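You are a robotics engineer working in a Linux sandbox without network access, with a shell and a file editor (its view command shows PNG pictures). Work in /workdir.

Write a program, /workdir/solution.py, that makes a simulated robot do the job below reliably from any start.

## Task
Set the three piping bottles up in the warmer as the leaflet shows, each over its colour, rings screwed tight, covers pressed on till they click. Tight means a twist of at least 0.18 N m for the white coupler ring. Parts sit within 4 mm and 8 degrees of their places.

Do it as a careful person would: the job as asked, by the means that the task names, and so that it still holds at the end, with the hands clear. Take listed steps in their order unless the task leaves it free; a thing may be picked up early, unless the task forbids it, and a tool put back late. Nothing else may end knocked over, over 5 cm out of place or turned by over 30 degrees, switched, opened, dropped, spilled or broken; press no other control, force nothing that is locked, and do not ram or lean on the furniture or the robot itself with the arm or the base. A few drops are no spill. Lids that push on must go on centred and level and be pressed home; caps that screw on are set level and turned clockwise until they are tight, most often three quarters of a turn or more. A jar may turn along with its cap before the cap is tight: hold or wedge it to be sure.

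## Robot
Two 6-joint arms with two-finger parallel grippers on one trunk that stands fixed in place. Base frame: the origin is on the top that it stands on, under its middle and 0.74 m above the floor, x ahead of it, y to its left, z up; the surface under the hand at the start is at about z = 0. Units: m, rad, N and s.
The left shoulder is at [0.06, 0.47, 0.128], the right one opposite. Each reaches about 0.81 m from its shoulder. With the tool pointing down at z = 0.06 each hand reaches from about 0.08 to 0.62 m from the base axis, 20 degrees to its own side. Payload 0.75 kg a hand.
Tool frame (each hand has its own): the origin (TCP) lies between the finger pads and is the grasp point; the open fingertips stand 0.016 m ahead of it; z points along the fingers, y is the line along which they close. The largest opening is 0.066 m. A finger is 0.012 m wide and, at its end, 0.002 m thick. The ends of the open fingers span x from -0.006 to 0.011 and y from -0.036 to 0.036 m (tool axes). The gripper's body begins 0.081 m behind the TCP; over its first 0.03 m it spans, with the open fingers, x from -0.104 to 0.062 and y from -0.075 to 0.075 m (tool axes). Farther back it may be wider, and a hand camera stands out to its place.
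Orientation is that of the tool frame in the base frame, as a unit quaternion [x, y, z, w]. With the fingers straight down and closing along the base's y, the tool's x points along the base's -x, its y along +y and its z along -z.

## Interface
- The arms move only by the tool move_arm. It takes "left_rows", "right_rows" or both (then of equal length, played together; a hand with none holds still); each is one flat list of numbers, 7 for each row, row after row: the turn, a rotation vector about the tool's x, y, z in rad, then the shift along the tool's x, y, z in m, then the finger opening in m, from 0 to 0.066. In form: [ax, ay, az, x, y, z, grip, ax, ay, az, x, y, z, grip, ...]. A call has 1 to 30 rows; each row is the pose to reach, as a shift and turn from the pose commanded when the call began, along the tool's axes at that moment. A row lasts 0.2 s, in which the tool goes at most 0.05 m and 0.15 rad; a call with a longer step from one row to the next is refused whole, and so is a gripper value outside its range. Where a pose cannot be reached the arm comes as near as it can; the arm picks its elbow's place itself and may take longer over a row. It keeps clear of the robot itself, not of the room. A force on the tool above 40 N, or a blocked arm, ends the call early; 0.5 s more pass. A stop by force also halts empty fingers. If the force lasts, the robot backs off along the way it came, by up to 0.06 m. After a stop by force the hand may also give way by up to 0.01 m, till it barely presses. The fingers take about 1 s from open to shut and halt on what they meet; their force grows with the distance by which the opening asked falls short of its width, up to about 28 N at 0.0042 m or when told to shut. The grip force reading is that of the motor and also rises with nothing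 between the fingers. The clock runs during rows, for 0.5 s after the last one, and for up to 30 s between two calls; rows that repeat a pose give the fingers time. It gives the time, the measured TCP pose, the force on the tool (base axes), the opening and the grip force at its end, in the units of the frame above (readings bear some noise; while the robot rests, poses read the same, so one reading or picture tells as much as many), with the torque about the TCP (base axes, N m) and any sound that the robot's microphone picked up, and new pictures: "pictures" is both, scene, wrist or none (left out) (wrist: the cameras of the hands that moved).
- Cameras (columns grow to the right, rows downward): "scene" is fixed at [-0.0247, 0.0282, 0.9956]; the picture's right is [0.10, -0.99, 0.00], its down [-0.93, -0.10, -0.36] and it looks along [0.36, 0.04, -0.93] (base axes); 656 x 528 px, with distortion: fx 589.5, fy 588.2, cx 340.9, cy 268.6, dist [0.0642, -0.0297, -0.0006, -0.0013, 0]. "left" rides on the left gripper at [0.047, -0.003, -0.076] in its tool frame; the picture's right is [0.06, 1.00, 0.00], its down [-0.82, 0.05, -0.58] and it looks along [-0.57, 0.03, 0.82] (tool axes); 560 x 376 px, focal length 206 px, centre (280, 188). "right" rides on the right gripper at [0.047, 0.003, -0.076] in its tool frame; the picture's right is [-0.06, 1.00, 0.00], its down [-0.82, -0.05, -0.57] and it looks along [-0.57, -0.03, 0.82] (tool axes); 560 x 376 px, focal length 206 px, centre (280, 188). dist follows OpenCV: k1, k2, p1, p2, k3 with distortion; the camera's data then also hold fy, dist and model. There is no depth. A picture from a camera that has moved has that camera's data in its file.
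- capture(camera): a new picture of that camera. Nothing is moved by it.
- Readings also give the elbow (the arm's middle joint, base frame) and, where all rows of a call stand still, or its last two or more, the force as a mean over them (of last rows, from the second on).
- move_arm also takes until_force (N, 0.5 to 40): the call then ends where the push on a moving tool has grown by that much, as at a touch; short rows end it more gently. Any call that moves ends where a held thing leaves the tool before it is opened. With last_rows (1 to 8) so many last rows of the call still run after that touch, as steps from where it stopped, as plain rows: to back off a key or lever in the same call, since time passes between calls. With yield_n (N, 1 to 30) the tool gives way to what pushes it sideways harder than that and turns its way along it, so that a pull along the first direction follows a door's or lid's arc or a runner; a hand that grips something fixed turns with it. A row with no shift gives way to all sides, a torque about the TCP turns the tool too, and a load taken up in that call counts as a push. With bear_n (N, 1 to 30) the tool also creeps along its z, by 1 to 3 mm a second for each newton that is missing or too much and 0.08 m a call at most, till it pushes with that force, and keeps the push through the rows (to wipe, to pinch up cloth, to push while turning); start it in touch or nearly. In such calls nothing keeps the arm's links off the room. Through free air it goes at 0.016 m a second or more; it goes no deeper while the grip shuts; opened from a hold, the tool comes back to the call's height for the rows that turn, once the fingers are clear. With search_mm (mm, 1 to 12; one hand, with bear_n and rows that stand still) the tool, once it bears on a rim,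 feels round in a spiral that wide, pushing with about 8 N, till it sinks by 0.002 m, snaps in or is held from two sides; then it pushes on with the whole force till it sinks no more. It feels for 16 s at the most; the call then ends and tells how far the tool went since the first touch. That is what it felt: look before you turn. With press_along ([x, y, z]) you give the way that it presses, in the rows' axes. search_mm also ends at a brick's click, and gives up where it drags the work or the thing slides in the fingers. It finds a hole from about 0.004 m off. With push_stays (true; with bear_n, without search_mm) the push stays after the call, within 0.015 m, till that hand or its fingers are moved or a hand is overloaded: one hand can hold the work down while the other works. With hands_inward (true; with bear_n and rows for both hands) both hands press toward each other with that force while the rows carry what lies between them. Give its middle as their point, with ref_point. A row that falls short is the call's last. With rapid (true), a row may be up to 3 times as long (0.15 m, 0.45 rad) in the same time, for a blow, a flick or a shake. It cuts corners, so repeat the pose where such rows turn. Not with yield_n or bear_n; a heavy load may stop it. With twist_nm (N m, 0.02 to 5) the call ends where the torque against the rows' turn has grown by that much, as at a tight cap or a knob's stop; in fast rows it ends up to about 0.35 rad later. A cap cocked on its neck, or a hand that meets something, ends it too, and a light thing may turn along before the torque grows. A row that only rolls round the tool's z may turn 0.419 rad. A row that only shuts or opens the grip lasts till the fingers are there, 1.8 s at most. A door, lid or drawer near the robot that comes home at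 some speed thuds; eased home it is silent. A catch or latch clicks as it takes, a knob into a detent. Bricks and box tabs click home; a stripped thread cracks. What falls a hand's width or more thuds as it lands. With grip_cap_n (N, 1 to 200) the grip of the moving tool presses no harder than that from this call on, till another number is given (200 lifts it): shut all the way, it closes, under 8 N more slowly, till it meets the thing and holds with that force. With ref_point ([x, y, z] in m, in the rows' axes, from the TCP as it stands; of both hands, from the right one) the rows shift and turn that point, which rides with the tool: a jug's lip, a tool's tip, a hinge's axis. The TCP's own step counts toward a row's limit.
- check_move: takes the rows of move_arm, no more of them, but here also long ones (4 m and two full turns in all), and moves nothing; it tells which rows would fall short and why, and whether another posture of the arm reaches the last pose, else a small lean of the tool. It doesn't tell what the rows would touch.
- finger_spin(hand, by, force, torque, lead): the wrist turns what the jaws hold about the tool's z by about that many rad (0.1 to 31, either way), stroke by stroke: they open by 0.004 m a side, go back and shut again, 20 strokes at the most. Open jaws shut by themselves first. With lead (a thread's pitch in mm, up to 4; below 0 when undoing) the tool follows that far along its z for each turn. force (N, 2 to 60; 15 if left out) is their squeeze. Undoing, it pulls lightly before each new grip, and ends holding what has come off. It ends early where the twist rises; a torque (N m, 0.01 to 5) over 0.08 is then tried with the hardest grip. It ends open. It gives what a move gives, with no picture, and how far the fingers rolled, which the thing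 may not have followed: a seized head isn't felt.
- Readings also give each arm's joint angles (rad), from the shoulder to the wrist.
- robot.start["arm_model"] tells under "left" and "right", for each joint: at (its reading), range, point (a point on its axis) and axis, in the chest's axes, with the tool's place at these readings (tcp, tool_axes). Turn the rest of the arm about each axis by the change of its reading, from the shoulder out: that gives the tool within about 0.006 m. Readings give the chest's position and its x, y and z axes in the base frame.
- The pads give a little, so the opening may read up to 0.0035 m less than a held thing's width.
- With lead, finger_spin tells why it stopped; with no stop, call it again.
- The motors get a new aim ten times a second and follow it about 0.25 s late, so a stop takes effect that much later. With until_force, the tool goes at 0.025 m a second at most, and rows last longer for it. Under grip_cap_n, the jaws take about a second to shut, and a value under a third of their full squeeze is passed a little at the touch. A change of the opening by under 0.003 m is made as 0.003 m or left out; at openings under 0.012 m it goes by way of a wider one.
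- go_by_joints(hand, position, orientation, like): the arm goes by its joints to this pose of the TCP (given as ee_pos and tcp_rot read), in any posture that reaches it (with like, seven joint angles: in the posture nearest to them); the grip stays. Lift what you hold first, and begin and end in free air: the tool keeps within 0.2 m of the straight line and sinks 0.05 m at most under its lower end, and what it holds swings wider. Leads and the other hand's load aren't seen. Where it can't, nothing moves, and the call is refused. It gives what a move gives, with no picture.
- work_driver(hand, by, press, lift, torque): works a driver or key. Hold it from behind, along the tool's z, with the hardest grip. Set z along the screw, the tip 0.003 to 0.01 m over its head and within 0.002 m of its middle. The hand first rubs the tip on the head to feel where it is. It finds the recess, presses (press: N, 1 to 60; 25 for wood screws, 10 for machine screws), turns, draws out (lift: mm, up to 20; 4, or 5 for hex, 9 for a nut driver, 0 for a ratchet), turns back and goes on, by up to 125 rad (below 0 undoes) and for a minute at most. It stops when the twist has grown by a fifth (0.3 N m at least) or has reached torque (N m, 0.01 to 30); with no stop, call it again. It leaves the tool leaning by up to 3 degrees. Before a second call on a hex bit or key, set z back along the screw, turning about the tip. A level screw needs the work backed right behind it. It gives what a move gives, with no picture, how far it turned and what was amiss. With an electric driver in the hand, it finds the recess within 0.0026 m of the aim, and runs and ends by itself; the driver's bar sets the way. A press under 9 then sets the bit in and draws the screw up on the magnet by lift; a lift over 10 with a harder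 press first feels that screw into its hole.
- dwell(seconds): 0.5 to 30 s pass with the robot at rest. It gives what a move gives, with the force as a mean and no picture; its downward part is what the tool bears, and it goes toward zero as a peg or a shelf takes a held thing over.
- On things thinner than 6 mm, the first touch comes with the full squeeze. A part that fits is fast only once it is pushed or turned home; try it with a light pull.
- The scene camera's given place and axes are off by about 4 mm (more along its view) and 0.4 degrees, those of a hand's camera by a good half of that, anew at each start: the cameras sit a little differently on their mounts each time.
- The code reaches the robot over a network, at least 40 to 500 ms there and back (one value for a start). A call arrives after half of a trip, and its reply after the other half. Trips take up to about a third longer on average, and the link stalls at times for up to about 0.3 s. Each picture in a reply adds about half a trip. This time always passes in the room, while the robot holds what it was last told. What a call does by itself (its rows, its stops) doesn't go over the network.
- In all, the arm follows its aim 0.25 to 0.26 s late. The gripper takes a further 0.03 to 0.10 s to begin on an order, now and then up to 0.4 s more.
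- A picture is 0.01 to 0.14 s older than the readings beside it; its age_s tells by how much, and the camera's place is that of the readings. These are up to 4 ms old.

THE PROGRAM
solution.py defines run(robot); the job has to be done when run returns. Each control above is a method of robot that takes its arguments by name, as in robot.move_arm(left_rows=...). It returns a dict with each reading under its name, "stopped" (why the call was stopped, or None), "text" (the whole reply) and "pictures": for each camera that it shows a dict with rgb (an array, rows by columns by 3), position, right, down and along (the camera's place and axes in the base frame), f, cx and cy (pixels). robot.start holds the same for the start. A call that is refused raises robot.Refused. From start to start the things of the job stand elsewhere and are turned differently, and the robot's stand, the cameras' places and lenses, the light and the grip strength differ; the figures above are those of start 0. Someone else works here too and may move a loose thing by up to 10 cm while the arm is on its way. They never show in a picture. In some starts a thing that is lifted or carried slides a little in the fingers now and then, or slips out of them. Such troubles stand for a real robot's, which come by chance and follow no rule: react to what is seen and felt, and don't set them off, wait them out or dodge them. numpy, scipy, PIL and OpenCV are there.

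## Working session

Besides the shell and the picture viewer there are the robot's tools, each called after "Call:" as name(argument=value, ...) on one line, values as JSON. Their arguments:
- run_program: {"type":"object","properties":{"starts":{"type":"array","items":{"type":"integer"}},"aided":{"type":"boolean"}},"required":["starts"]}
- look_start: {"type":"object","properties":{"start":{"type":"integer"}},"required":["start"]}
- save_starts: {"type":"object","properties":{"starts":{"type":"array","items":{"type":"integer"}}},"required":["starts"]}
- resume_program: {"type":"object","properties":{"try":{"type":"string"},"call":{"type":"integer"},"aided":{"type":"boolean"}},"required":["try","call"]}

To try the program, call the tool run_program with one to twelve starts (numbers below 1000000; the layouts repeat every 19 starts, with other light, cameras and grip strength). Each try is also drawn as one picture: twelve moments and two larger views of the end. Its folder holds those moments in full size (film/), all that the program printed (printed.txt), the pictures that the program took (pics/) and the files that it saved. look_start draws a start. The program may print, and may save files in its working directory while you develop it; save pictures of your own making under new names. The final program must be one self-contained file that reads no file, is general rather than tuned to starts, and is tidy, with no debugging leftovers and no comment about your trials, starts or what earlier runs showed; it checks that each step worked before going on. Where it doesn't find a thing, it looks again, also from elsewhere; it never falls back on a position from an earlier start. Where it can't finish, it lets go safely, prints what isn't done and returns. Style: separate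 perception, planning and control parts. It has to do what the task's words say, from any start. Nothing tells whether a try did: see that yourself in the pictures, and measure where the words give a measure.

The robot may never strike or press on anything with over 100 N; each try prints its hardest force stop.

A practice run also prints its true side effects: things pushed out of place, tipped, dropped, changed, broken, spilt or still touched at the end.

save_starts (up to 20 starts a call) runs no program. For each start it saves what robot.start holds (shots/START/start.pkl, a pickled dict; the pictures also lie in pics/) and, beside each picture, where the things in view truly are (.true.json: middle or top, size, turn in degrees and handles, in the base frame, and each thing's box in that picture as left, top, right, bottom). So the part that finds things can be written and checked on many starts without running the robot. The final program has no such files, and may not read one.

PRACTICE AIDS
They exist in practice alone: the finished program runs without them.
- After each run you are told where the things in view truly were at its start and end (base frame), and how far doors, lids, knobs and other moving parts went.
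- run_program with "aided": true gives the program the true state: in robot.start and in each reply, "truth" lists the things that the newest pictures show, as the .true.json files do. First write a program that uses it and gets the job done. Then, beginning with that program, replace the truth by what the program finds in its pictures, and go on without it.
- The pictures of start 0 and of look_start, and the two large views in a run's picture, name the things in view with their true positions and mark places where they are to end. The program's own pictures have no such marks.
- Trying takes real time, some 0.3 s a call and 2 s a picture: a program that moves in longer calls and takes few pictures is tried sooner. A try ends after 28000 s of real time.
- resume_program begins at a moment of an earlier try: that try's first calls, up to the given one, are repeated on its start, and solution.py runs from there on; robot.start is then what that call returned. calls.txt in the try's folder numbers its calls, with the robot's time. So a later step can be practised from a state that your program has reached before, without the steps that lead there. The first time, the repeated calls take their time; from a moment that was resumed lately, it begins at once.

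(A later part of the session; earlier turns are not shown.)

Call:
run_program(starts=[42,47,38,39], aided=true)

```text
start 42: the program ran to its end; ended at 1928 s after 568 calls; force stops 0; side effects: none; picture: runs/018_start42/film.png
truly, at the start (base frame, m): melt warmer middle [0.252, 0.228, 0.023], turned 178.0 degrees; orange piping bottle middle [0.506, 0.353, 0.046], turned -11.0 degrees; steel piping tip middle [0.235, 0.065, 0.021], turned -152.0 degrees; green piping bottle middle [0.263, 0.369, 0.046], turned 117.0 degrees; steel piping tip middle [0.31, 0.081, 0.021], turned 82.0 degrees; purple piping bottle middle [0.27, -0.016, 0.046], turned 44.0 degrees; steel piping tip middle [0.229, -0.145, 0.021], turned -150.0 degrees; white coupler ring middle [0.469, 0.112, 0.008], turned -61.0 degrees; black tip cover middle [0.47, -0.176, 0.01], turned -7.0 degrees; white coupler ring middle [0.37, -0.026, 0.008], turned 117.0 degrees; black tip cover middle [0.163, -0.276, 0.01], turned 100.0 degrees; white coupler ring middle [0.089, -0.04, 0.008], turned 17.0 degrees; black tip cover middle [0.173, 0.018, 0.01], turned 16.0 degrees; nozzle block middle [0.36, -0.16, 0.007], turned -90.0 degrees; leaflet middle [0.653, 0.177, 0.133], turned -90.0 degrees
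truly, at the end (base frame, m): melt warmer middle [0.253, 0.228, 0.023], turned 178.0 degrees; orange piping bottle middle [0.328, 0.225, 0.06], turned 85.0 degrees; steel piping tip middle [0.327, 0.225, 0.119], turned -140.0 degrees; green piping bottle middle [0.254, 0.227, 0.06], turned 178.0 degrees; steel piping tip middle [0.253, 0.227, 0.12], turned 98.0 degrees; purple piping bottle middle [0.178, 0.231, 0.06], turned -6.0 degrees; steel piping tip middle [0.178, 0.231, 0.119], turned -139.0 degrees; white coupler ring middle [0.178, 0.231, 0.102], turned -59.0 degrees; black tip cover middle [0.47, -0.176, 0.01], turned -7.0 degrees; white coupler ring middle [0.328, 0.225, 0.102], turned 118.0 degrees; black tip cover middle [0.163, -0.276, 0.01], turned 100.0 degrees; white coupler ring middle [0.089, -0.04, 0.008], turned 17.0 degrees; black tip cover middle [0.173, 0.018, 0.01], turned 16.0 degrees
Not done: 4

start 47: the program ran to its end; ended at 672 s after 255 calls; force stops 0; side effects: pb cover green is still touched; picture: runs/018_start47/film.png
truly, at the start (base frame, m): melt warmer middle [0.225, 0.015, 0.023], turned 4.0 degrees; orange piping bottle middle [0.327, 0.478, 0.046], turned -23.0 degrees; steel piping tip middle [0.357, 0.16, 0.021], turned -148.0 degrees; green piping bottle middle [0.177, 0.197, 0.046], turned 79.0 degrees; steel piping tip middle [0.261, -0.296, 0.021], turned 109.0 degrees; purple piping bottle middle [0.167, 0.306, 0.046], turned -94.0 degrees; steel piping tip middle [0.347, -0.252, 0.021], turned -97.0 degrees; white coupler ring middle [0.242, 0.137, 0.008], turned 125.0 degrees; black tip cover middle [0.31, -0.145, 0.01], turned 24.0 degrees; white coupler ring middle [0.44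, 0.017, 0.008], turned 91.0 degrees; black tip cover middle [0.235, -0.154, 0.01], turned -154.0 degrees; white coupler ring middle [0.183, -0.102, 0.008], turned 173.0 degrees; black tip cover middle [0.143, -0.156, 0.01], turned 3.0 degrees; nozzle block middle [0.41, -0.16, 0.007], turned -90.0 degrees; leaflet middle [0.593, -0.032, 0.133], turned -86.0 degrees
truly, at the end (base frame, m): melt warmer middle [0.225, 0.015, 0.023], turned 4.0 degrees; orange piping bottle middle [0.15, 0.011, 0.06], turned -90.0 degrees; steel piping tip middle [0.3, 0.02, 0.119], turned -166.0 degrees; green piping bottle middle [0.225, 0.015, 0.06], turned -176.0 degrees; steel piping tip middle [0.226, 0.015, 0.119], turned 169.0 degrees; purple piping bottle middle [0.3, 0.02, 0.06], turned -89.0 degrees; steel piping tip middle [0.15, 0.011, 0.119], turned -55.0 degrees; white coupler ring middle [0.3, 0.02, 0.102], turned 51.0 degrees; black tip cover middle [0.31, -0.145, 0.01], turned 24.0 degrees; white coupler ring middle [0.15, 0.011, 0.102], turned 78.0 degrees; black tip cover middle [0.162, -0.732, 0.258], turned -71.0 degrees; white coupler ring middle [0.225, 0.015, 0.102], turned 102.0 degrees; black tip cover middle [0.143, -0.156, 0.01], turned 3.0 degrees
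the cover does not go into its place
the cover cannot be set down as it is held
the cover cannot be set down as it is held
the cover cannot be set down as it is held
Not done: 3

start 38: the program ran to its end; ended at 258 s after 104 calls; force stops 0; side effects: pb bottle purple is still touched; picture: runs/018_start38/film.png
truly, at the start (base frame, m): melt warmer middle [0.434, 0.107, 0.023], turned -104.0 degrees; orange piping bottle middle [0.215, 0.224, 0.046], turned -150.0 degrees; steel piping tip middle [0.234, 0.095, 0.021], turned 18.0 degrees; green piping bottle middle [0.316, 0.331, 0.046], turned -113.0 degrees; steel piping tip middle [0.332, 0.15, 0.021], turned 105.0 degrees; purple piping bottle middle [0.422, 0.425, 0.046], turned 165.0 degrees; steel piping tip middle [0.439, -0.136, 0.021], turned 95.0 degrees; white coupler ring middle [0.314, 0.018, 0.008], turned -108.0 degrees; black tip cover middle [0.142, 0.153, 0.01], turned -17.0 degrees; white coupler ring middle [0.388, -0.27, 0.008], turned 155.0 degrees; black tip cover middle [0.268, -0.194, 0.01], turned -67.0 degrees; white coupler ring middle [0.128, -0.001, 0.008], turned -109.0 degrees; black tip cover middle [0.083, -0.109, 0.01], turned -78.0 degrees; nozzle block middle [0.36, -0.11, 0.007], turned -90.0 degrees; leaflet middle [0.638, 0.18, 0.133], turned -96.0 degrees
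truly, at the end (base frame, m): melt warmer middle [0.434, 0.107, 0.023], turned -104.0 degrees; orange piping bottle middle [0.453, 0.178, 0.06], turned -104.0 degrees; steel piping tip middle [0.234, 0.095, 0.021], turned 18.0 degrees; green piping bottle middle [0.435, 0.106, 0.06], turned 166.0 degrees; steel piping tip middle [0.332, 0.15, 0.021], turned 105.0 degrees; purple piping bottle middle [0.155, 0.727, 0.253], turned -111.0 degrees; steel piping tip middle [0.439, -0.136, 0.021], turned 95.0 degrees; white coupler ring middle [0.314, 0.018, 0.008], turned -108.0 degrees; black tip cover middle [0.142, 0.153, 0.01], turned -17.0 degrees; white coupler ring middle [0.388, -0.27, 0.008], turned 155.0 degrees; black tip cover middle [0.268, -0.194, 0.01], turned -67.0 degrees; white coupler ring middle [0.128, -0.001, 0.008], turned -109.0 degrees; black tip cover middle [0.083, -0.109, 0.01], turned -78.0 degrees
the warmer is not to be seen where it was
the warmer is not to be seen where it was
the warmer is not to be seen where it was
the warmer is not to be seen where it was
Not done: 10

start 39: the program ran to its end; ended at 887 s after 319 calls; force stops 0; side effects: pb cover green is still touched; picture: runs/018_start39/film.png
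truly, at the start (base frame, m): melt warmer middle [0.339, 0.139, 0.023], turned -137.0 degrees; orange piping bottle middle [0.287, 0.364, 0.046], turned 109.0 degrees; steel piping tip middle [0.328, -0.078, 0.021], turned 69.0 degrees; green piping bottle middle [0.527, 0.315, 0.046], turned 63.0 degrees; steel piping tip middle [0.184, 0.03, 0.021], turned 151.0 degrees; purple piping bottle middle [0.135, 0.161, 0.046], turned 125.0 degrees; steel piping tip middle [0.478, -0.235, 0.021], turned 107.0 degrees; white coupler ring middle [0.242, -0.043, 0.008], turned -56.0 degrees; black tip cover middle [0.147, -0.064, 0.01], turned -48.0 degrees; white coupler ring middle [0.282, -0.179, 0.008], turned 64.0 degrees; black tip cover middle [0.467, -0.157, 0.01], turned 162.0 degrees; white coupler ring middle [0.408, -0.344, 0.008], turned 168.0 degrees; black tip cover middle [0.275, -0.25, 0.01], turned -142.0 degrees; nozzle block middle [0.41, -0.16, 0.007], turned -90.0 degrees; leaflet middle [0.626, -0.006, 0.133], turned -93.0 degrees
truly, at the end (base frame, m): melt warmer middle [0.34, 0.139, 0.023], turned -137.0 degrees; orange piping bottle middle [0.394, 0.19, 0.06], turned 130.0 degrees; steel piping tip middle [0.34, 0.139, 0.119], turned 83.0 degrees; green piping bottle middle [0.34, 0.139, 0.06], turned -139.0 degrees; steel piping tip middle [0.394, 0.19, 0.119], turned 162.0 degrees; purple piping bottle middle [0.286, 0.087, 0.06], turned 133.0 degrees; steel piping tip middle [0.286, 0.088, 0.119], turned 152.0 degrees; white coupler ring middle [0.394, 0.19, 0.102], turned -42.0 degrees; black tip cover middle [0.34, 0.139, 0.132], turned -136.0 degrees; white coupler ring middle [0.34, 0.139, 0.102], turned 81.0 degrees; black tip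 cover middle [0.15, -0.734, 0.255], turned -70.0 degrees; white coupler ring middle [0.286, 0.087, 0.102], turned -159.0 degrees; black tip cover middle [0.262, -0.03, 0.01], turned 89.0 degrees
the fingers did not get around the ring
the cover does not go into its place
the cover does not go into its place
the cover cannot be set down as it is held
Not done: 2
```

```bash
cd /workdir; grep "turn_about\|NOT\|SETBACK\|GONE\|PLAN" runs/018_start42/log.txt | sed -n '8,48p' | cut -c1-175
```

```text
110 turn_about<screw<advance l t=307 [174.9 227.5 118.2] F [0.5, -2.9, 3.8] Tz 0.03 gap 0.0361   
112 turn_about<screw<advance l t=312 [178.6 232.4 120.6] F [1.9, -3.7, 0.9] Tz -0.05 gap 0.0562   | tip [179 232 120] y-135.0 t0
114 turn_about<screw<advance l t=320 [175.5 225.8 117.2] F [-4.5, 6.6, 5.9] Tz 0.07 gap 0.0361   
116 turn_about<screw<advance l t=325 [179.6 232.1 117.3] F [1.4, -2.5, 0.3] Tz -0.02 gap 0.0562   | tip [178 232 120] y-134.0 t0
118 turn_about<screw<advance l t=334 [173.4 226.4 116.1] F [0.1, -2.9, 3.1] Tz 0.06 gap 0.0365   
120 turn_about<screw<advance l t=339 [177.2 229.3 116.4] F [1.5, -4.4, -0.2] Tz -0.01 gap 0.0562   | tip [178 232 120] y-136.0 t0
123 turn_about<screw<advance l t=349 [174.4 228.  114.3] F [0.8, -5.5, 0.5] Tz 0.06 gap 0.0361   
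125 turn_about<screw<advance l t=354 [178.7 233.6 114.8] F [1.0, -4.0, 0.3] Tz -0.03 gap 0.0562   | tip [177 231 120] y-135.0 t0
127 turn_about<screw<advance l t=362 [176.3 223.3 113.4] F [0.5, -2.6, -0.3] Tz 0.01 gap 0.0357 stopped in row 21 (left hand): the torque grew by the amount asked; the command
128 turn_about<holds_tight<screw l t=363 [176.4 224.  113.4] F [0.6, -0.1, -0.2] Tz 0.04 gap 0.0357   
129 turn_about<holds_tight<screw l t=364 [176.2 223.5 113.4] F [1.8, -6.0, 1.2] Tz 0.04 gap 0.0357   
130 turn_about<holds_tight<screw l t=365 [176.4 223.2 113.4] F [1.4, -5.5, 0.9] Tz 0.34 gap 0.0357   
PLAN ring [365.9 -27.    7.1] left slot 0 cost 0.1 lean 12
154 turn_about<screw<advance l t=423 [328.4 219.1 118. ] F [-0.4, -1.6, 11.4] Tz 0.07 gap 0.0357   
156 turn_about<screw<advance l t=428 [329.6 226.  119.1] F [4.4, -2.7, -0.9] Tz 0.0 gap 0.0559   | tip [328 225 120] y-139.0 t0
158 turn_about<screw<advance l t=436 [327.8 219.7 118.2] F [-1.3, 0.2, 9.3] Tz 0.08 gap 0.0361   
160 turn_about<screw<advance l t=441 [328.3 225.6 117.5] F [5.1, -3.0, -0.4] Tz -0.02 gap 0.0559   | tip [327 225 120] y-141.0 t0
162 turn_about<screw<advance l t=450 [327.8 220.1 115.8] F [-3.1, 0.2, 10.1] Tz 0.09 gap 0.0357   
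164 turn_about<screw<advance l t=455 [329.7 225.3 116.5] F [3.4, -3.7, -0.8] Tz -0.01 gap 0.0559   | tip [328 225 120] y-141.0 t0
166 turn_about<screw<advance l t=463 [328.1 220.8 114.2] F [-0.9, -0.6, 8.1] Tz 0.08 gap 0.0361   
168 turn_about<screw<advance l t=468 [329.8 226.4 115.1] F [4.5, -4.7, -0.3] Tz 0.0 gap 0.0559   | tip [327 225 120] y-141.0 t0
170 turn_about<screw<advance l t=475 [331.2 219.5 112.8] F [-0.9, 2.2, -0.1] Tz 0.04 gap 0.0357 stopped in row 19 (left hand): the torque grew by the amount asked; the command
171 turn_about<holds_tight<screw l t=477 [331.7 219.1 113.4] F [-1.2, 1.2, 0.3] Tz 0.18 gap 0.0357   
172 turn_about<holds_tight<screw l t=478 [331.4 218.8 113.4] F [2.0, -3.7, 2.4] Tz 0.38 gap 0.0357   
PLAN ring [ 83.6 -39.5   6.8] left slot 1 cost 0.2 lean -12
   NOT RECOGNISED
PLAN ring [ 85.4 -41.7   7.7] left slot 1 cost 0.1 lean -12
   NOT RECOGNISED
PLAN ring [ 83.1 -39.5   7.8] left slot 1 cost 0.2 lean -12
   NOT RECOGNISED
PLAN ring [ 85.2 -42.1   7.7] left slot 1 cost 0.1 lean -12
   NOT RECOGNISED
PLAN ring [ 84.9 -41.8   7.6] left slot 1 cost 0.1 lean -12
   NOT RECOGNISED
PLAN ring [ 85.5 -42.3   7.8] left slot 1 cost 0.1 lean -12
   NOT RECOGNISED
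PLAN ring [ 84.5 -41.8   7.5] left slot 1 cost 0.1 lean -12
   NOT RECOGNISED
PLAN ring [ 85.6 -41.5   7.8] left slot 1 cost 0.1 lean -12
   NOT RECOGNISED
PLAN ring [ 85.6 -42.2   7.7] left slot 1 cost 0.1 lean -12
```

```bash
cd /workdir; awk '/PLAN purple/{c++} c==1' runs/018_start38/log.txt | sed -n '14,40p' | cut -c1-165
```

```text
   fit held near 0.62 n=216 [ 1.3 -0.5  1.5] [ 0.1  0.6 -0.1]
   hold vs plan [-1.8 -0.1 -2. ] [-0.   0.8 -0.3]
53 go<approach<carry l t=169 [418.3  33.9 131.3] F [1.5, -1.5, 1.3] Tz -0.01 gap 0.0396   | bottle [419  35 111] y75.0 t0
   fit assembly 0.85 n=72 [-0.8  0.1 -0. ] [ 0.9 -0.5 -0. ]
   fit held near 0.74 n=215 [-0.   0.1  0.3] [0.2 0.2 0.2]
   line up 0.038 [ -3.8  -1.9 -14. ] [-1.5  0.4  0. ]
54 glide<line_up<insert l t=170 [415.7  34.  112.9] F [8.7, -10.2, -0.7] Tz -0.01 gap 0.0396   | bottle [416  35  94] y75.0 t1
   fit assembly 0.77 n=67 [ 0.2 -0.2 -0.8] [ 0.4 -0.2  0. ]
   fit held near 0.74 n=216 [0.  0.1 0.1] [-0.1  0.  -0.1]
   line up 0.038 [ 0.3 -0.8  3.6] [-0.1 -0.1 -0. ]
55 glide<line_up<insert l t=171 [415.7  33.1 123.3] F [8.9, -9.6, 0.8] Tz -0.02 gap 0.0396   | bottle [416  34 103] y76.0 t2
   fit assembly 0.86 n=57 [-0. -0.  1.] [ 0.1 -0.1  0.1]
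   fit assembly 0.86 n=57 [-0. -0.  1.] [ 0.1 -0.1  0.1]
SETBACK the warmer is not to be seen where it was
56 grip<recover l t=172 [415.4  33.4 122.7] F [8.2, -9.0, 0.0] Tz -0.05 gap 0.0396   
57 glide<rise<recover l t=174 [416.1  34.5 173.6] F [-6.9, 6.6, -4.5] Tz -0.01 gap 0.0396   
58 go<approach<carry l t=177 [244.  -27.7 121.7] F [0.5, -2.2, 0.7] Tz -0.01 gap 0.0396   | bottle [246 -29 101] y90.0 t0
   fit held near 0.74 n=218 [ 0.1 -0.5 -3.5] [ 1.1 -0.4 -0.2]
59 glide<put_on_table<recover l t=179 [246.8 -26.4  79.1] F [0.3, -1.2, 1.3] Tz -0.01 gap 0.0396   
60 glide<put_on_table<recover l t=180 [247.4 -27.7  68. ] F [0.2, -0.6, 7.2] Tz 0.0 gap 0.0396   
61 grip<release<put_on_table l t=183 [246.6 -26.1  67.6] F [-1.3, 3.9, -1.4] Tz 0.03 gap 0.0604   
62 glide<rise<release l t=184 [246.8 -27.2 121.8] F [-0.6, -0.8, -3.9] Tz 0.03 gap 0.0604   | bottle [249 -30  46] y91.0 t0
```

```bash
cd /workdir; awk '/PLAN cover/{c++} c==1' runs/018_start47/log.txt | head -64 | cut -c1-165; grep -n "NOT RECOG" -B2 runs/018_start42/log.txt | head -5 | cut -c1-160
```

```text
PLAN cover [ 235.  -155.5    8.3] right slot 1 cost 1.5 lean 35
229 go<approach<take r t=620 [ 228.4 -156.5   78.7] F [-0.5, 0.1, 3.2] Tz -0.11 gap 0.0396   | cover [ 235 -154   10] y-154.0 t90
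   fit recognised cover 0.73 n=0 [-1.6  0.6  1.1] [-0.1  0.2  0.6]
   ends [0.91, 0.64]
   fit cover 0.92 n=121 [ 0.1  0.  -0. ] [-0.1  0.2 -0. ]
   miss [ -1.   -1.4 -57.3]
230 glide<close_in<take r t=622 [ 226.9 -158.9   45.5] F [-0.2, 0.8, 3.5] Tz -0.11 gap 0.0396   | cover [ 235 -154   10] y-154.0 t90
   fit cover 0.88 n=114 [-0.2  0.3  0.9] [-0.1  0.3  0. ]
   miss [  0.1   1.  -23.2]
231 glide<close_in<take r t=624 [ 225.8 -156.8   22.2] F [-0.8, -0.1, 1.3] Tz -0.14 gap 0.0396   | cover [ 235 -154   10] y-154.0 t90
   fit cover 0.83 n=106 [-0.4 -0.2 -0.7] [-0.1  0.3  0.2]
   miss [ 1.4 -1.  -0.7]
232 glide<close_in<take r t=625 [ 228.3 -157.7   21.6] F [-0.4, 2.3, 2.1] Tz -0.08 gap 0.0396   | cover [ 235 -154   10] y-154.0 t90
   fit cover 0.81 n=107 [-0.2 -0.2  0.9] [-0.1  0.3 -0.2]
   miss [-1.1 -0.2  0.4]
233 grip<take<bring r t=626 [ 228.8 -157.8   21.8] F [-0.1, 0.3, 3.1] Tz -0.04 gap 0.0185   
234 glide<rise<take r t=628 [ 230.4 -158.3   77.1] F [1.1, -0.8, -3.2] Tz 0.11 gap 0.0185   | cover [ 237 -155   66] y-99.0 t90
   fit held near 0.69 n=53 [-0.5 -0.4  0.1] [-0.3  0.5  0. ]
   hold vs plan [ 1.1 -0.1 -1.5] [0.  0.5 0.1]
235 go<approach<carry r t=633 [230.1   4.5 188.2] F [0.2, -0.2, 1.4] Tz 0.11 gap 0.0185   | cover [225  15 182] y-60.0 t1
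   fit assembly 0.81 n=249 [-1.  -0.4 -0.2] [-0.9 -0.2  0.3]
   fit stack 0.84 n=127 [-0.   0.2 -0.2] [ 0. -0.  0.]
   fit held near 0.96 n=53 [ 0.2 -0.3  0.5] [ 0.6  0.5 -0. ]
   line up 0.028 [ -0.4   0.3 -23.8] [-0.3 -0.7  0. ]
236 glide<line_up<insert r t=635 [229.9   4.6 165.3] F [1.2, 0.3, 2.5] Tz 0.16 gap 0.0185   | cover [225  15 160] y-60.0 t1
   fit assembly 0.83 n=284 [-1.2 -0.3  0.3] [-0.6 -0.7  0. ]
   fit stack 0.82 n=91 [-0.   0.2  0.1] [-0.2 -0.2 -0. ]
   fit held near 0.96 n=55 [ 0.1 -0.2  0.4] [ 0.3  0.  -0. ]
   line up 0.028 [-0.6  0.6 -0.7] [-0.3 -0.2  0. ]
237 glide<insert<put_in r t=638 [231.2   6.8 139.7] F [0.8, -0.5, 6.0] Tz 0.16 gap 0.0185   | cover [225  17 134] y-60.0 t1
   fit assembly 0.76 n=360 [0.  1.3 0.3] [ 0.  -0.4  0.6]
   fit stack 0.70 n=71 [0.3 0.2 0. ] [-0.  -0.1 -0. ]
   fit held near 0.95 n=55 [ 0.1 -0.4  0.4] [-0.7 -0.  -0. ]
   short of the seat by 3.5
238 glide<rise<insert r t=640 [232.    6.9 165.1] F [-0.7, 0.1, -3.3] Tz -0.16 gap 0.0185   | cover [226  18 159] y-60.0 t1
   fit assembly 0.83 n=293 [ 0.5 -1.   0.1] [-0.5 -0.6 -0.8]
   fit stack 0.84 n=97 [-0.   0.1  0.1] [-0.2 -0.2  0. ]
   fit held near 0.96 n=55 [-0.1  0.2 -0. ] [0.6 0.2 0. ]
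   line up 0.028 [-1.1 -2.1 -1.1] [-0.8 -0.1  0. ]
239 glide<line_up<insert r t=641 [229.8   5.4 163.7] F [3.1, 5.7, -1.3] Tz -0.01 gap 0.0185   | cover [224  16 158] y-60.0 t2
   fit assembly 0.83 n=298 [-0.2 -0.5  0.2] [-0.3 -0.9 -0.2]
   fit stack 0.82 n=91 [-0.1  0.1  0.1] [-0.2 -0.2 -0. ]
   fit held near 0.96 n=56 [0. 0. 0.] [ 0.2 -0.   0. ]
   line up 0.028 [0.4 0.3 0.5] [-0.   0.3 -0. ]
240 glide<insert<put_in r t=645 [230.8   6.5 137.9] F [-0.1, -0.3, 5.2] Tz 0.01 gap 0.0185   | cover [225  17 134] y-60.0 t1
   fit assembly 0.78 n=361 [-0.3  0.5 -1.2] [-0.3 -0.6  0.4]
   fit stack 0.78 n=69 [0.1 0.2 0.1] [-0.1 -0.  -0. ]
   fit held near 0.95 n=55 [ 0.1 -0.3  0.2] [-0.6 -0.1 -0. ]
   short of the seat by 3.4
241 glide<rise<insert r t=646 [230.7   4.  167.3] F [0.6, 1.3, -3.5] Tz -0.16 gap 0.0185   | cover [224  15 161] y-61.0 t1
   fit assembly 0.82 n=278 [ 0.8 -0.7  0.7] [-0.5 -0.7 -0.5]
   fit stack 0.81 n=93 [-0.1  0.1  0.1] [-0.2 -0.2 -0. ]
   fit held near 0.96 n=55 [-0.   0.2 -0. ] [0.5 0.1 0. ]
   line up 0.028 [ 0.3  1.4 -2.9] [-0.8  0.1 -0. ]
242 glide<line_up<insert r t=648 [230.3   6.8 163.8] F [-2.9, -5.6, 0.0] Tz -0.13 gap 0.0185   | cover [226  17 158] y-61.0 t2
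   fit assembly 0.82 n=306 [-1.7  0.1  0.8] [-0.3 -0.7  0.2]
   fit stack 0.80 n=92 [-0.   0.   0.1] [-0.2 -0.2 -0. ]
   fit held near 0.96 n=53 [ 0.   0.  -0.1] [ 0.1 -0.   0. ]
   line up 0.028 [-1.6 -0.3  0.9] [ 0. -0. -0.]
243 glide<line_up<insert r t=649 [230.9   5.7 162.4] F [4.9, 4.9, -0.5] Tz 0.14 gap 0.0185   | cover [224  16 158] y-61.0 t2
   fit assembly 0.82 n=286 [ 1.  -0.4 -1.2] [-0.3 -0.7 -0.2]
   fit stack 0.80 n=91 [-0.1 -0.   0.2] [-0.2 -0.2 -0. ]
   fit held near 0.96 n=55 [-0.  0. -0.] [ 0.1 -0.   0. ]
   line up 0.028 [0.3 0.3 0.4] [ 0.2 -0.  -0. ]
499-175 go<approach<take l t=485 [ 88.2 -42.1  68.8] F [0.7, -11.7, 0.8] Tz 0.03 gap 0.0555   | ring [ 89 -40   8] y17.0 t0
500-   found ring 0/1
501:   NOT RECOGNISED
--
513-184 go<approach<take l t=519 [ 87.2 -38.8  54.3] F [0.5, -0.7, 2.0] Tz 0.03 gap 0.0555   | ring [ 89 -40   8] y17.0 t0
```

```bash
cd /workdir && ls && wc -l src/* exp/dev0.py
```

```text
__pycache__
cal.pkl
dev.py
exp
ff.pkl
mk.sh
mont.py
old
pics
plot.py
runs
sag.pkl
shots
solution.py
src
start0
t_b.py
t_cal.py
t_cov.py
t_d0.py
t_d1.py
t_d2.py
t_f.py
t_ff.py
t_ff2.py
t_ff3.py
t_g.py
t_l.py
t_m.py
t_p.py
t_plan.py
t_r.py
t_s.py
t_s2.py
t_s3.py
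t_sag.py
t_sag2.py
t_tau.py
t_v.py
t_w.py
t_x.py
viz
wviews.pkl
   160 src/10_geometry.py
   322 src/20_shapes.py
   203 src/30_fitting.py
   137 src/40_calibration.py
    51 src/50_finding.py
   209 src/55_search.py
   114 src/58_workplace.py
   305 src/60_planning.py
   136 src/70_control.py
   320 src/80_skills.py
   133 src/90_job.py
    31 exp/dev0.py
  2121 total
```

```bash
cd /workdir && cat src/00*.py src/10*.py src/20*.py
```

```text
import copy
import functools
import itertools
from dataclasses import dataclass, field

import cv2
import numpy as np
from scipy.spatial.transform import Rotation

# ----------------------------------------------------------------------------
# Geometry
# ----------------------------------------------------------------------------
X, Y, Z = np.eye(3)
TOOL_DOWN = np.diag([-1.0, 1.0, -1.0])


def unit(v):
    v = np.asarray(v, float)
    return v / np.maximum(np.linalg.norm(v, axis=-1, keepdims=True), 1e-12)


def length(v):
    return float(np.linalg.norm(v))


def wrap(angle, period=2 * np.pi):
    return (angle + period / 2) % period - period / 2


def rotation(vector):
    return cv2.Rodrigues(np.asarray(vector, float))[0]


def rotation_vector(matrix):
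    return Rotation.from_matrix(matrix).as_rotvec()


def turn_between(a, b):
    """The least rotation that takes direction a to direction b."""
    axis = np.cross(a, b)
    return rotation(unit(axis) * np.arctan2(length(axis), np.dot(a, b)))


def heading(angle):
    return np.array([np.cos(angle), np.sin(angle), 0.0])


def tool_axes(yaw, pitch=0.0, roll=0.0):
    """Fingers down, the camera facing `yaw`; pitch leans them forward, roll to the left."""
    return rotation(Z * yaw) @ rotation(X * roll) @ rotation(-Y * pitch) @ TOOL_DOWN


@dataclass(frozen=True)
class Pose:
    R: np.ndarray
    p: np.ndarray

    def __matmul__(self, other):
        return Pose(self.R @ other.R, self.R @ other.p + self.p)

    def __call__(self, points):
        return np.asarray(points, float) @ self.R.T + self.p

    @property
    def inverse(self):
        return Pose(self.R.T, -self.R.T @ self.p)

    @property
    def yaw(self):
        return float(np.arctan2(self.R[1, 0], self.R[0, 0]))

    def shifted(self, offset):
        return Pose(self.R, self.p + offset)

    def turned(self, vector, about=None):
        turn = rotation(vector)
        about = self.p if about is None else about
        return Pose(turn @ self.R, about + turn @ (self.p - about))

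    def toward(self, other, share):
        turn = rotation_vector(other.R @ self.R.T)
        return Pose(rotation(turn * share) @ self.R, self.p + (other.p - self.p) * share)

    def gap_to(self, other):
        return length(other.p - self.p), length(rotation_vector(other.R @ self.R.T))


UNMOVED = Pose(np.eye(3), np.zeros(3))


def upright(x, y, z=0.0, yaw=0.0):
    return Pose(rotation(Z * yaw), np.array([x, y, z], float))


def lying(centre, yaw, shape):
    """The pose of a shape on its side, its top end pointing along `yaw`."""
    return Pose(rotation(Z * yaw) @ rotation(Y * np.pi / 2), centre - heading(yaw) * shape.height / 2)


class Arm:
    """Kinematics of one arm. Its angles count about +z and +y of the arm stretched upward."""

    JOINTS = [0, 1, 3, 4, 5, 6]

    def __init__(self, start, side):
        model = start["arm_model"][side]
        at, points, axes, limits = (np.array(model[key], float)[self.JOINTS]
                                    for key in ("at", "point", "axis", "range"))
        mirror = np.sign(axes[0, 2])
        self.signs = np.array([mirror, 1, 1, mirror, 1, mirror])
        self.limits = np.sort(limits * self.signs[:, None], axis=1)
        self.shoulder = points[1] + start["chest position"]
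        upper = points[2] - points[1]
        self.upper = length(upper)
        self.crank = np.arccos(upper[2] / self.upper) * np.sign(
            upper @ heading(at[0] * mirror)) - at[1]
        self.fore = length(points[4] - points[2])
        self.hand = length(model["tcp"] - points[4])

    def angles(self, reading):
        return np.array(reading, float)[self.JOINTS] * self.signs

    def links(self, q):
        """Elbow, wrist and the tool's pose."""
        out, slope = heading(q[0]), q[1] + q[2]
        elbow = self.shoulder + self.upper * (
            out * np.sin(q[1] + self.crank) + Z * np.cos(q[1] + self.crank))
        wrist = elbow + self.fore * (out * np.sin(slope) + Z * np.cos(slope))
        axes = (rotation(Z * q[0]) @ rotation(Y * slope) @ rotation(Z * q[3])
                @ rotation(Y * q[4]) @ rotation(Z * q[5]))
        return elbow, wrist, Pose(axes, wrist + self.hand * axes[:, 2])

    def pose(self, q):
        return self.links(q)[2]

    def twists(self, q, point):
        """How a point that rides with the tool shifts and turns for each joint, a column each."""
        elbow, wrist, tool = self.links(q)
        across, fore = heading(q[0] + np.pi / 2), unit(wrist - elbow)
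        axes = np.array([Z, across, across, fore, rotation(fore * q[3]) @ across, tool.R[:, 2]])
        pivots = np.array([self.shoulder, self.shoulder, elbow, wrist, wrist, wrist])
        return np.hstack([np.cross(axes, point - pivots), axes]).T

    def solve(self, pose, spare=0.004):
        """The angles for a tool pose, elbow up and wrist bent down; None if out of reach."""
        v = pose.p - self.hand * pose.R[:, 2] - self.shoulder
        span = length(v)
        if not 0.17 < span < self.upper + self.fore - spare:
            return None
        swing = np.arctan2(v[1], v[0])
        bend = np.arccos((span ** 2 - self.upper ** 2 - self.fore ** 2)
                         / (2 * self.upper * self.fore))
        lean = np.arccos(v[2] / span) - np.arctan2(
            self.fore * np.sin(bend), self.upper + self.fore * np.cos(bend))
        rest = rotation(-Y * (lean + bend)) @ rotation(-Z * swing) @ pose.R
        q = np.array([swing, lean - self.crank, bend + self.crank,
                      np.arctan2(rest[1, 2], rest[0, 2]), np.arccos(np.clip(rest[2, 2], -1, 1)),
                      np.arctan2(rest[2, 1], -rest[2, 0])])
        inside = (q > self.limits[:, 0] + 0.03) & (q < self.limits[:, 1] - 0.03)
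        return q if inside.all() and q[4] > 0.15 else None


# ----------------------------------------------------------------------------
# Shapes of the things and of the fingers
# ----------------------------------------------------------------------------
# What a colour does across an edge, going outward: lightness, blueness, greenness.
ANY = (0.0, 0.0, 0.0)
OFF_DARK = (1.0, 0.0, 0.0)
OFF_LIGHT = (-1.0, 0.0, 0.0)
OFF_WHITE = (-0.7, -0.7, 0.0)
OFF_STEEL = (0.0, -1.0, 0.0)
OFF_BLACK = (0.85, -0.5, 0.0)


def edge(points, tangents, outward, change):
    """Outline samples, one to a row: point, tangent, outward direction, colour change."""
    points = np.atleast_2d(points)
    return np.hstack([np.broadcast_to(np.asarray(part, float), points.shape)
                      for part in (points, tangents, outward, change)])


def straight_edge(a, b, outward, change, spacing, trim=0.0):
    a, b = np.asarray(a, float), np.asarray(b, float)
    span = length(b - a)
    count = max(2, int((span - 2 * trim) / spacing))
    shares = (trim + (np.arange(count) + 0.5) / count * (span - 2 * trim)) / span
    return edge(a + shares[:, None] * (b - a), unit(b - a), outward, change)


def circle(centre, radius, change, spacing):
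    turn = np.linspace(0, 2 * np.pi, max(12, int(2 * np.pi * radius / spacing)), endpoint=False)
    out = np.c_[np.cos(turn), np.sin(turn), 0 * turn]
    return edge(centre + out * radius, np.cross(Z, out), out, change)


def box_distance(points, centre, half):
    over = np.abs(points - centre) - half
    return np.linalg.norm(np.maximum(over, 0), axis=-1) + np.minimum(over.max(-1), 0)


def box_corners(centre, half):
    return np.array(list(itertools.product((-1, 1), repeat=3))) * half + centre


def box_outline(eye, centre, half, rounding, change, spacing, creases=False):
    """The silhouette of a box with rounded edges, with the creases of its top if asked."""
    centre, core = np.asarray(centre, float), np.asarray(half) - rounding
    axes, parts = np.eye(3), []
    for along, (i, j) in enumerate(((1, 2), (0, 2), (0, 1))):
        for si, sj in itertools.product((-1, 1), repeat=2):
            corner = centre + si * core[i] * axes[i] + sj * core[j] * axes[j]
            sight = eye - corner
            facing = int(si * sight[i] > rounding) + int(sj * sight[j] > rounding)
            if facing == 0 or (facing == 2 and not (creases and along != 2)):
                continue
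            side = unit(np.cross(axes[along], sight))
            side *= np.sign(side @ (si * axes[i] + sj * axes[j])) or 1
            middle, reach = corner + rounding * side, core[along] * axes[along]
            parts.append(straight_edge(middle - reach, middle + reach, side,
                                       change if facing == 1 else ANY, spacing, spacing / 2))
    return parts


@dataclass(frozen=True)
class Turned:
    """A body of revolution about z, given by (radius, height) pairs from its foot up."""
    profile: tuple
    rims: tuple
    flanks: tuple
    bore: tuple = (0.0, 0.0, 0.0)
    spacing: float = 0.0015

    @property
    def height(self):
        return self.profile[-1][1]

    @property
    def radius(self):
        return max(r for r, _ in self.profile)

    def hull(self):
        ring = np.exp(2j * np.pi * np.arange(16) / 16)
        return np.array([(r * c.real, r * c.imag, z) for r, z in self.profile for c in ring])

    def distance(self, points):
        r, z = np.hypot(points[..., 0], points[..., 1]), points[..., 2]
        radii, heights = np.array(self.profile).T
        side = r - np.interp(z, heights, radii)
        end = np.maximum(heights[0] - z, z - heights[-1])
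        return np.hypot(np.maximum(side, 0), np.maximum(end, 0)) + np.minimum(np.maximum(side, end), 0)

    def hides(self, points):
        radius, low, high = self.bore
        hollow = ((np.hypot(points[..., 0], points[..., 1]) < radius + 2e-4)
                  & (points[..., 2] > low) & (points[..., 2] < high))
        return (self.distance(points) < -2e-4) & ~hollow

    def outline(self, eye):
        parts = [circle(Z * z, r, change, self.spacing) for r, z, change in self.rims]
        for (r0, z0), (r1, z1), change in self.flanks:
            grazing = (r0 + (r1 - r0) / (z1 - z0) * (eye[2] - z0)) / np.hypot(eye[0], eye[1])
            if abs(grazing) < 0.95:
                for sign in (-1, 1):
                    out = heading(np.arctan2(eye[1], eye[0]) + sign * np.arccos(grazing))
                    parts.append(straight_edge(out * r0 + Z * z0, out * r1 + Z * z1, out,
                                               change, self.spacing))
        return np.vstack(parts)


RING = Turned(profile=((0.0185, 0.0), (0.0185, 0.016)),
              rims=((0.0185, 0.016, OFF_LIGHT), (0.0098, 0.016, OFF_DARK), (0.0185, 0.0, OFF_WHITE)),
              flanks=(((0.0185, 0.0), (0.0185, 0.016), OFF_WHITE),),
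              bore=(0.0098, -1.0, 1.0))
TIP = Turned(profile=((0.009, 0.0), (0.009, 0.006), (0.0127, 0.006), (0.0127, 0.0075),
                      (0.0093, 0.0075), (0.0093, 0.018), (0.0067, 0.018), (0.0024, 0.041)),
             rims=((0.0127, 0.0075, OFF_STEEL), (0.0093, 0.018, OFF_STEEL), (0.0024, 0.041, OFF_STEEL)),
             flanks=(((0.0067, 0.018), (0.0024, 0.041), ANY), ((0.0093, 0.0075), (0.0093, 0.018), ANY)),
             spacing=0.001)
COVER = Turned(profile=((0.0098, 0.0), (0.0098, 0.022), (0.0078, 0.026)),
               rims=((0.0098, 0.0, OFF_BLACK), (0.0078, 0.026, OFF_BLACK)),
               flanks=(((0.0098, 0.0), (0.0098, 0.022), OFF_BLACK),
                       ((0.0098, 0.022), (0.0078, 0.026), OFF_BLACK)),
               spacing=0.001)
NECK = Turned(profile=((0.0129, 0.073), (0.0129, 0.092)),
              rims=((0.0129, 0.092, OFF_WHITE), (0.0098, 0.092, OFF_DARK),
                    (0.0129, 0.073, ANY), (0.0098, 0.073, ANY)),
              flanks=(((0.0129, 0.075), (0.0129, 0.092), ANY),),
              bore=(0.0098, 0.0, 1.0))


class BottleShape:
    """A square bottle with rounded edges and a round neck."""
    centre, half, rounding = np.array([0, 0, 0.0365]), np.array([0.02, 0.02, 0.0365]), 0.005
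    height, radius = NECK.height, 0.026
    hull = np.vstack([box_corners(centre, half - 0.002), NECK.hull])

    def distance(self, points):
        body = box_distance(points, self.centre, self.half - self.rounding) - self.rounding
        return np.minimum(body, NECK.distance(points))

    def hides(self, points):
        body = box_distance(points, self.centre, self.half - self.rounding) - self.rounding
        return (body < -3e-4) | NECK.hides(points)

    def outline(self, eye):
        return np.vstack(box_outline(eye, self.centre, self.half, self.rounding, ANY, 0.002)
                         + [NECK.outline(eye)])


class WarmerShape:
    """A box with three square sockets along x; the colour labels are on its -y side."""
    centre, half = np.array([0, 0, 0.023]), np.array([0.12, 0.042, 0.023])
    height, radius = 0.046, 0.127
    pitch, socket, floor = 0.075, 0.021, 0.014
    hull = box_corners(centre, half)

    def distance(self, points):
        return box_distance(points, self.centre, self.half)

    def hides(self, points):
        across = np.abs(points[..., 0] - self.pitch * np.round(points[..., 0] / self.pitch).clip(-1, 1))
        hollow = (np.maximum(across, np.abs(points[..., 1])) < self.socket + 3e-4) & (
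            points[..., 2] > self.floor - 3e-4)
        return (self.distance(points) < -3e-4) & ~hollow

    def outline(self, eye):
        parts = box_outline(eye, self.centre, self.half, 0.0, OFF_BLACK, 0.004, creases=True)
        for slot, out in itertools.product((-1, 0, 1), (X, Y, -X, -Y)):
            middle = X * slot * self.pitch + Z * self.height + out * self.socket
            reach = np.cross(Z, out) * self.socket
            parts.append(straight_edge(middle - reach, middle + reach, out, ANY, 0.003, 0.002))
        return np.vstack(parts)


class BlockShape:
    """The wooden nozzle block, with three holes along x."""
    centre, half = np.array([0, 0, 0.007]), np.array([0.075, 0.022, 0.007])
    height, radius, pitch = 0.014, 0.078, 0.05
    hull = box_corners(centre, half)

    def distance(self, points):
        return box_distance(points, self.centre, self.half)

    def hides(self, points):
        return self.distance(points) < -3e-4

    def outline(self, eye):
        holes = [circle(X * k * self.pitch + Z * self.height, 0.009, OFF_DARK, 0.002) for k in (-1, 0, 1)]
        return np.vstack(box_outline(eye, self.centre, self.half, 0.0, ANY, 0.004) + holes)


class LeafletShape:
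    """A card that leans back on its stand; its printed side looks along -y."""
    width, depth, height, radius, lean = 0.42, 0.193, 0.265, 0.235, 0.5
    hull = np.array([(x, y, z) for x in (-0.21, 0.21) for y, z in ((-0.0965, 0), (0.0965, 0), (0.048, 0.265))])

    def distance(self, points):
        face = points[..., 2] * np.sin(self.lean) - (points[..., 1] + self.depth / 2) * np.cos(self.lean)
        return np.maximum(face, box_distance(points, Z * self.height / 2,
                                             np.array([self.width, self.depth, self.height]) / 2))

    def hides(self, points):
        return self.distance(points) < -3e-4

    def outline(self, eye):
        left_foot, _, left_top, right_foot, _, right_top = self.hull
        return np.vstack([straight_edge(a, b, out, OFF_WHITE, 0.006) for a, b, out in (
            (left_foot, right_foot, -Z), (left_foot, left_top, -X), (right_foot, right_top, X))])


BOTTLE, WARMER, BLOCK, LEAFLET = BottleShape(), WarmerShape(), BlockShape(), LeafletShape()
CAMERA_POST = Turned(profile=((0.055, 0.0), (0.055, 0.03), (0.025, 0.035), (0.025, 0.7)), rims=(), flanks=())
ARM_FOOT = Turned(profile=((0.11, 0.0), (0.11, 0.025), (0.065, 0.03), (0.065, 0.17)), rims=(), flanks=())


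class Fingers:
    """The fingers in the tool frame. The corners are those of the +y finger with the jaws shut."""
    TIP_NEAR, TIP_FAR = (0.0083, 0.0, 0.016), (-0.002, 0.0, 0.016)
    BACK_END, BACK_ROOT = (0.0083, 0.0017, 0.016), (0.0175, 0.0236, -0.033)
    FAR_ROOT = (-0.025, 0.006, -0.051)
    BLADE = (TIP_NEAR, TIP_FAR, BACK_END, BACK_ROOT, FAR_ROOT, (0.0185, 0.0057, -0.0376),
             (-0.0206, 0.007, -0.059), (0.018, 0.007, -0.058))
    KNUCKLE = ((0.027, 0.0058, -0.044), (0.027, 0.027, -0.044), (0.026, 0.027, -0.055),
               (0.018, 0.035, -0.06), (0.018, 0.035, -0.075), (-0.015, 0.007, -0.075),
               (-0.0206, 0.007, -0.059), (0.0185, 0.0057, -0.0376), (0.018, 0.027, -0.038))

    def __init__(self, gap):
        self.gap = gap

    def corners(self, corners, side):
        return (np.array(corners) + Y * self.gap / 2) * (1, side, 1)

    def hulls(self):
        return [self.corners(part, side) for part in (self.BLADE, self.KNUCKLE) for side in (-1, 1)]

    def skin(self):
        """Points all over both fingers."""
        z = np.r_[0.016:-0.02:-0.005, -0.026:-0.08:-0.01]
        stations = (-0.075, -0.05, -0.033, 0.016)
        x_low, x_high, y_low, y_high = (np.interp(z, stations, values) for values in (
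            (-0.02, -0.025, -0.019, -0.004), (0.027, 0.027, 0.018, 0.009),
            (0.007, 0.006, 0.005, 0.0), (0.035, 0.028, 0.024, 0.002)))
        x_middle = (x_low + x_high) / 2
        points = np.vstack([np.c_[x, y, z] for x in (x_low, x_middle, x_high) for y in (y_low, y_high)])
        return np.vstack([self.corners(points, side) for side in (-1, 1)])

    def hides(self, points):
        return np.zeros(points.shape[:-1], bool)

    def outline(self, eye):
        parts = []
        for side in (-1, 1):
            near, far, end, root, far_root = self.corners(
                (self.TIP_NEAR, self.TIP_FAR, self.BACK_END, self.BACK_ROOT, self.FAR_ROOT), side)
            parts += [straight_edge(near, far, -side * Y, OFF_DARK, 0.0006, 0.001),
                      straight_edge(end, end + 0.85 * (root - end), X, OFF_DARK, 0.0015, 0.002),
                      straight_edge(far, far + 0.9 * (far_root - far), -X, OFF_DARK, 0.002, 0.002)]
        return np.vstack(parts)


@functools.cache
def finger_skin(gap):
    return Fingers(gap).skin()


def gripper_body():
    """Points over the gripper's body and the camera brackets, in the tool frame."""
    x, y = np.linspace(-0.104, 0.062, 9), np.linspace(-0.075, 0.075, 8)
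    face = np.array(list(itertools.product(x, y)))
    rim = face[np.isin(face[:, 0], x[[0, -1]]) | np.isin(face[:, 1], y[[0, -1]])]
    return np.vstack([np.c_[layer, np.full(len(layer), z)]
                      for layer, z in ((face, -0.081), (rim, -0.111), (rim * 0.85, -0.145))])


GRIPPER_BODY = gripper_body()


class Assembly:
    """Some placed shapes as one. Parts meet many backgrounds there, so any edge of theirs will do."""

    def __init__(self, members, frame):
        self.members = [(shape, frame.inverse @ pose) for shape, pose in members]

    def hides(self, points):
        return np.any([shape.hides(pose.inverse(points)) for shape, pose in self.members], axis=0)

    def outline(self, eye):
        parts = []
        for shape, pose in self.members:
            point, tangent, outward, change = np.hsplit(shape.outline(pose.inverse(eye)), 4)
            parts.append(edge(pose(point), tangent @ pose.R.T, outward @ pose.R.T,
                              change if shape is WARMER else ANY))
        return np.vstack(parts)


@dataclass(eq=False)
class Thing:
    kind: str
    shape: object
    pose: Pose
    colour: str = ""
    fast: bool = False

    @property
    def centre(self):
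        return self.pose(Z * self.shape.height / 2)

    @property
    def name(self):
        return f"{self.colour} {self.kind}".strip()


def distance_to(points, things):
    """Each point's distance from the nearest of some things; exact only where it is small."""
    least = np.full(points.shape[:-1], 0.1)
    low, high = points.reshape(-1, 3).min(0), points.reshape(-1, 3).max(0)
    for thing in things:
        hull = thing.pose(thing.shape.hull)
        if (hull.min(0) < high + 0.06).all() and (hull.max(0) > low - 0.06).all():
            least = np.minimum(least, thing.shape.distance(thing.pose.inverse(points)))
    return leastcat: 'src/00*.py': No such file or directory
```

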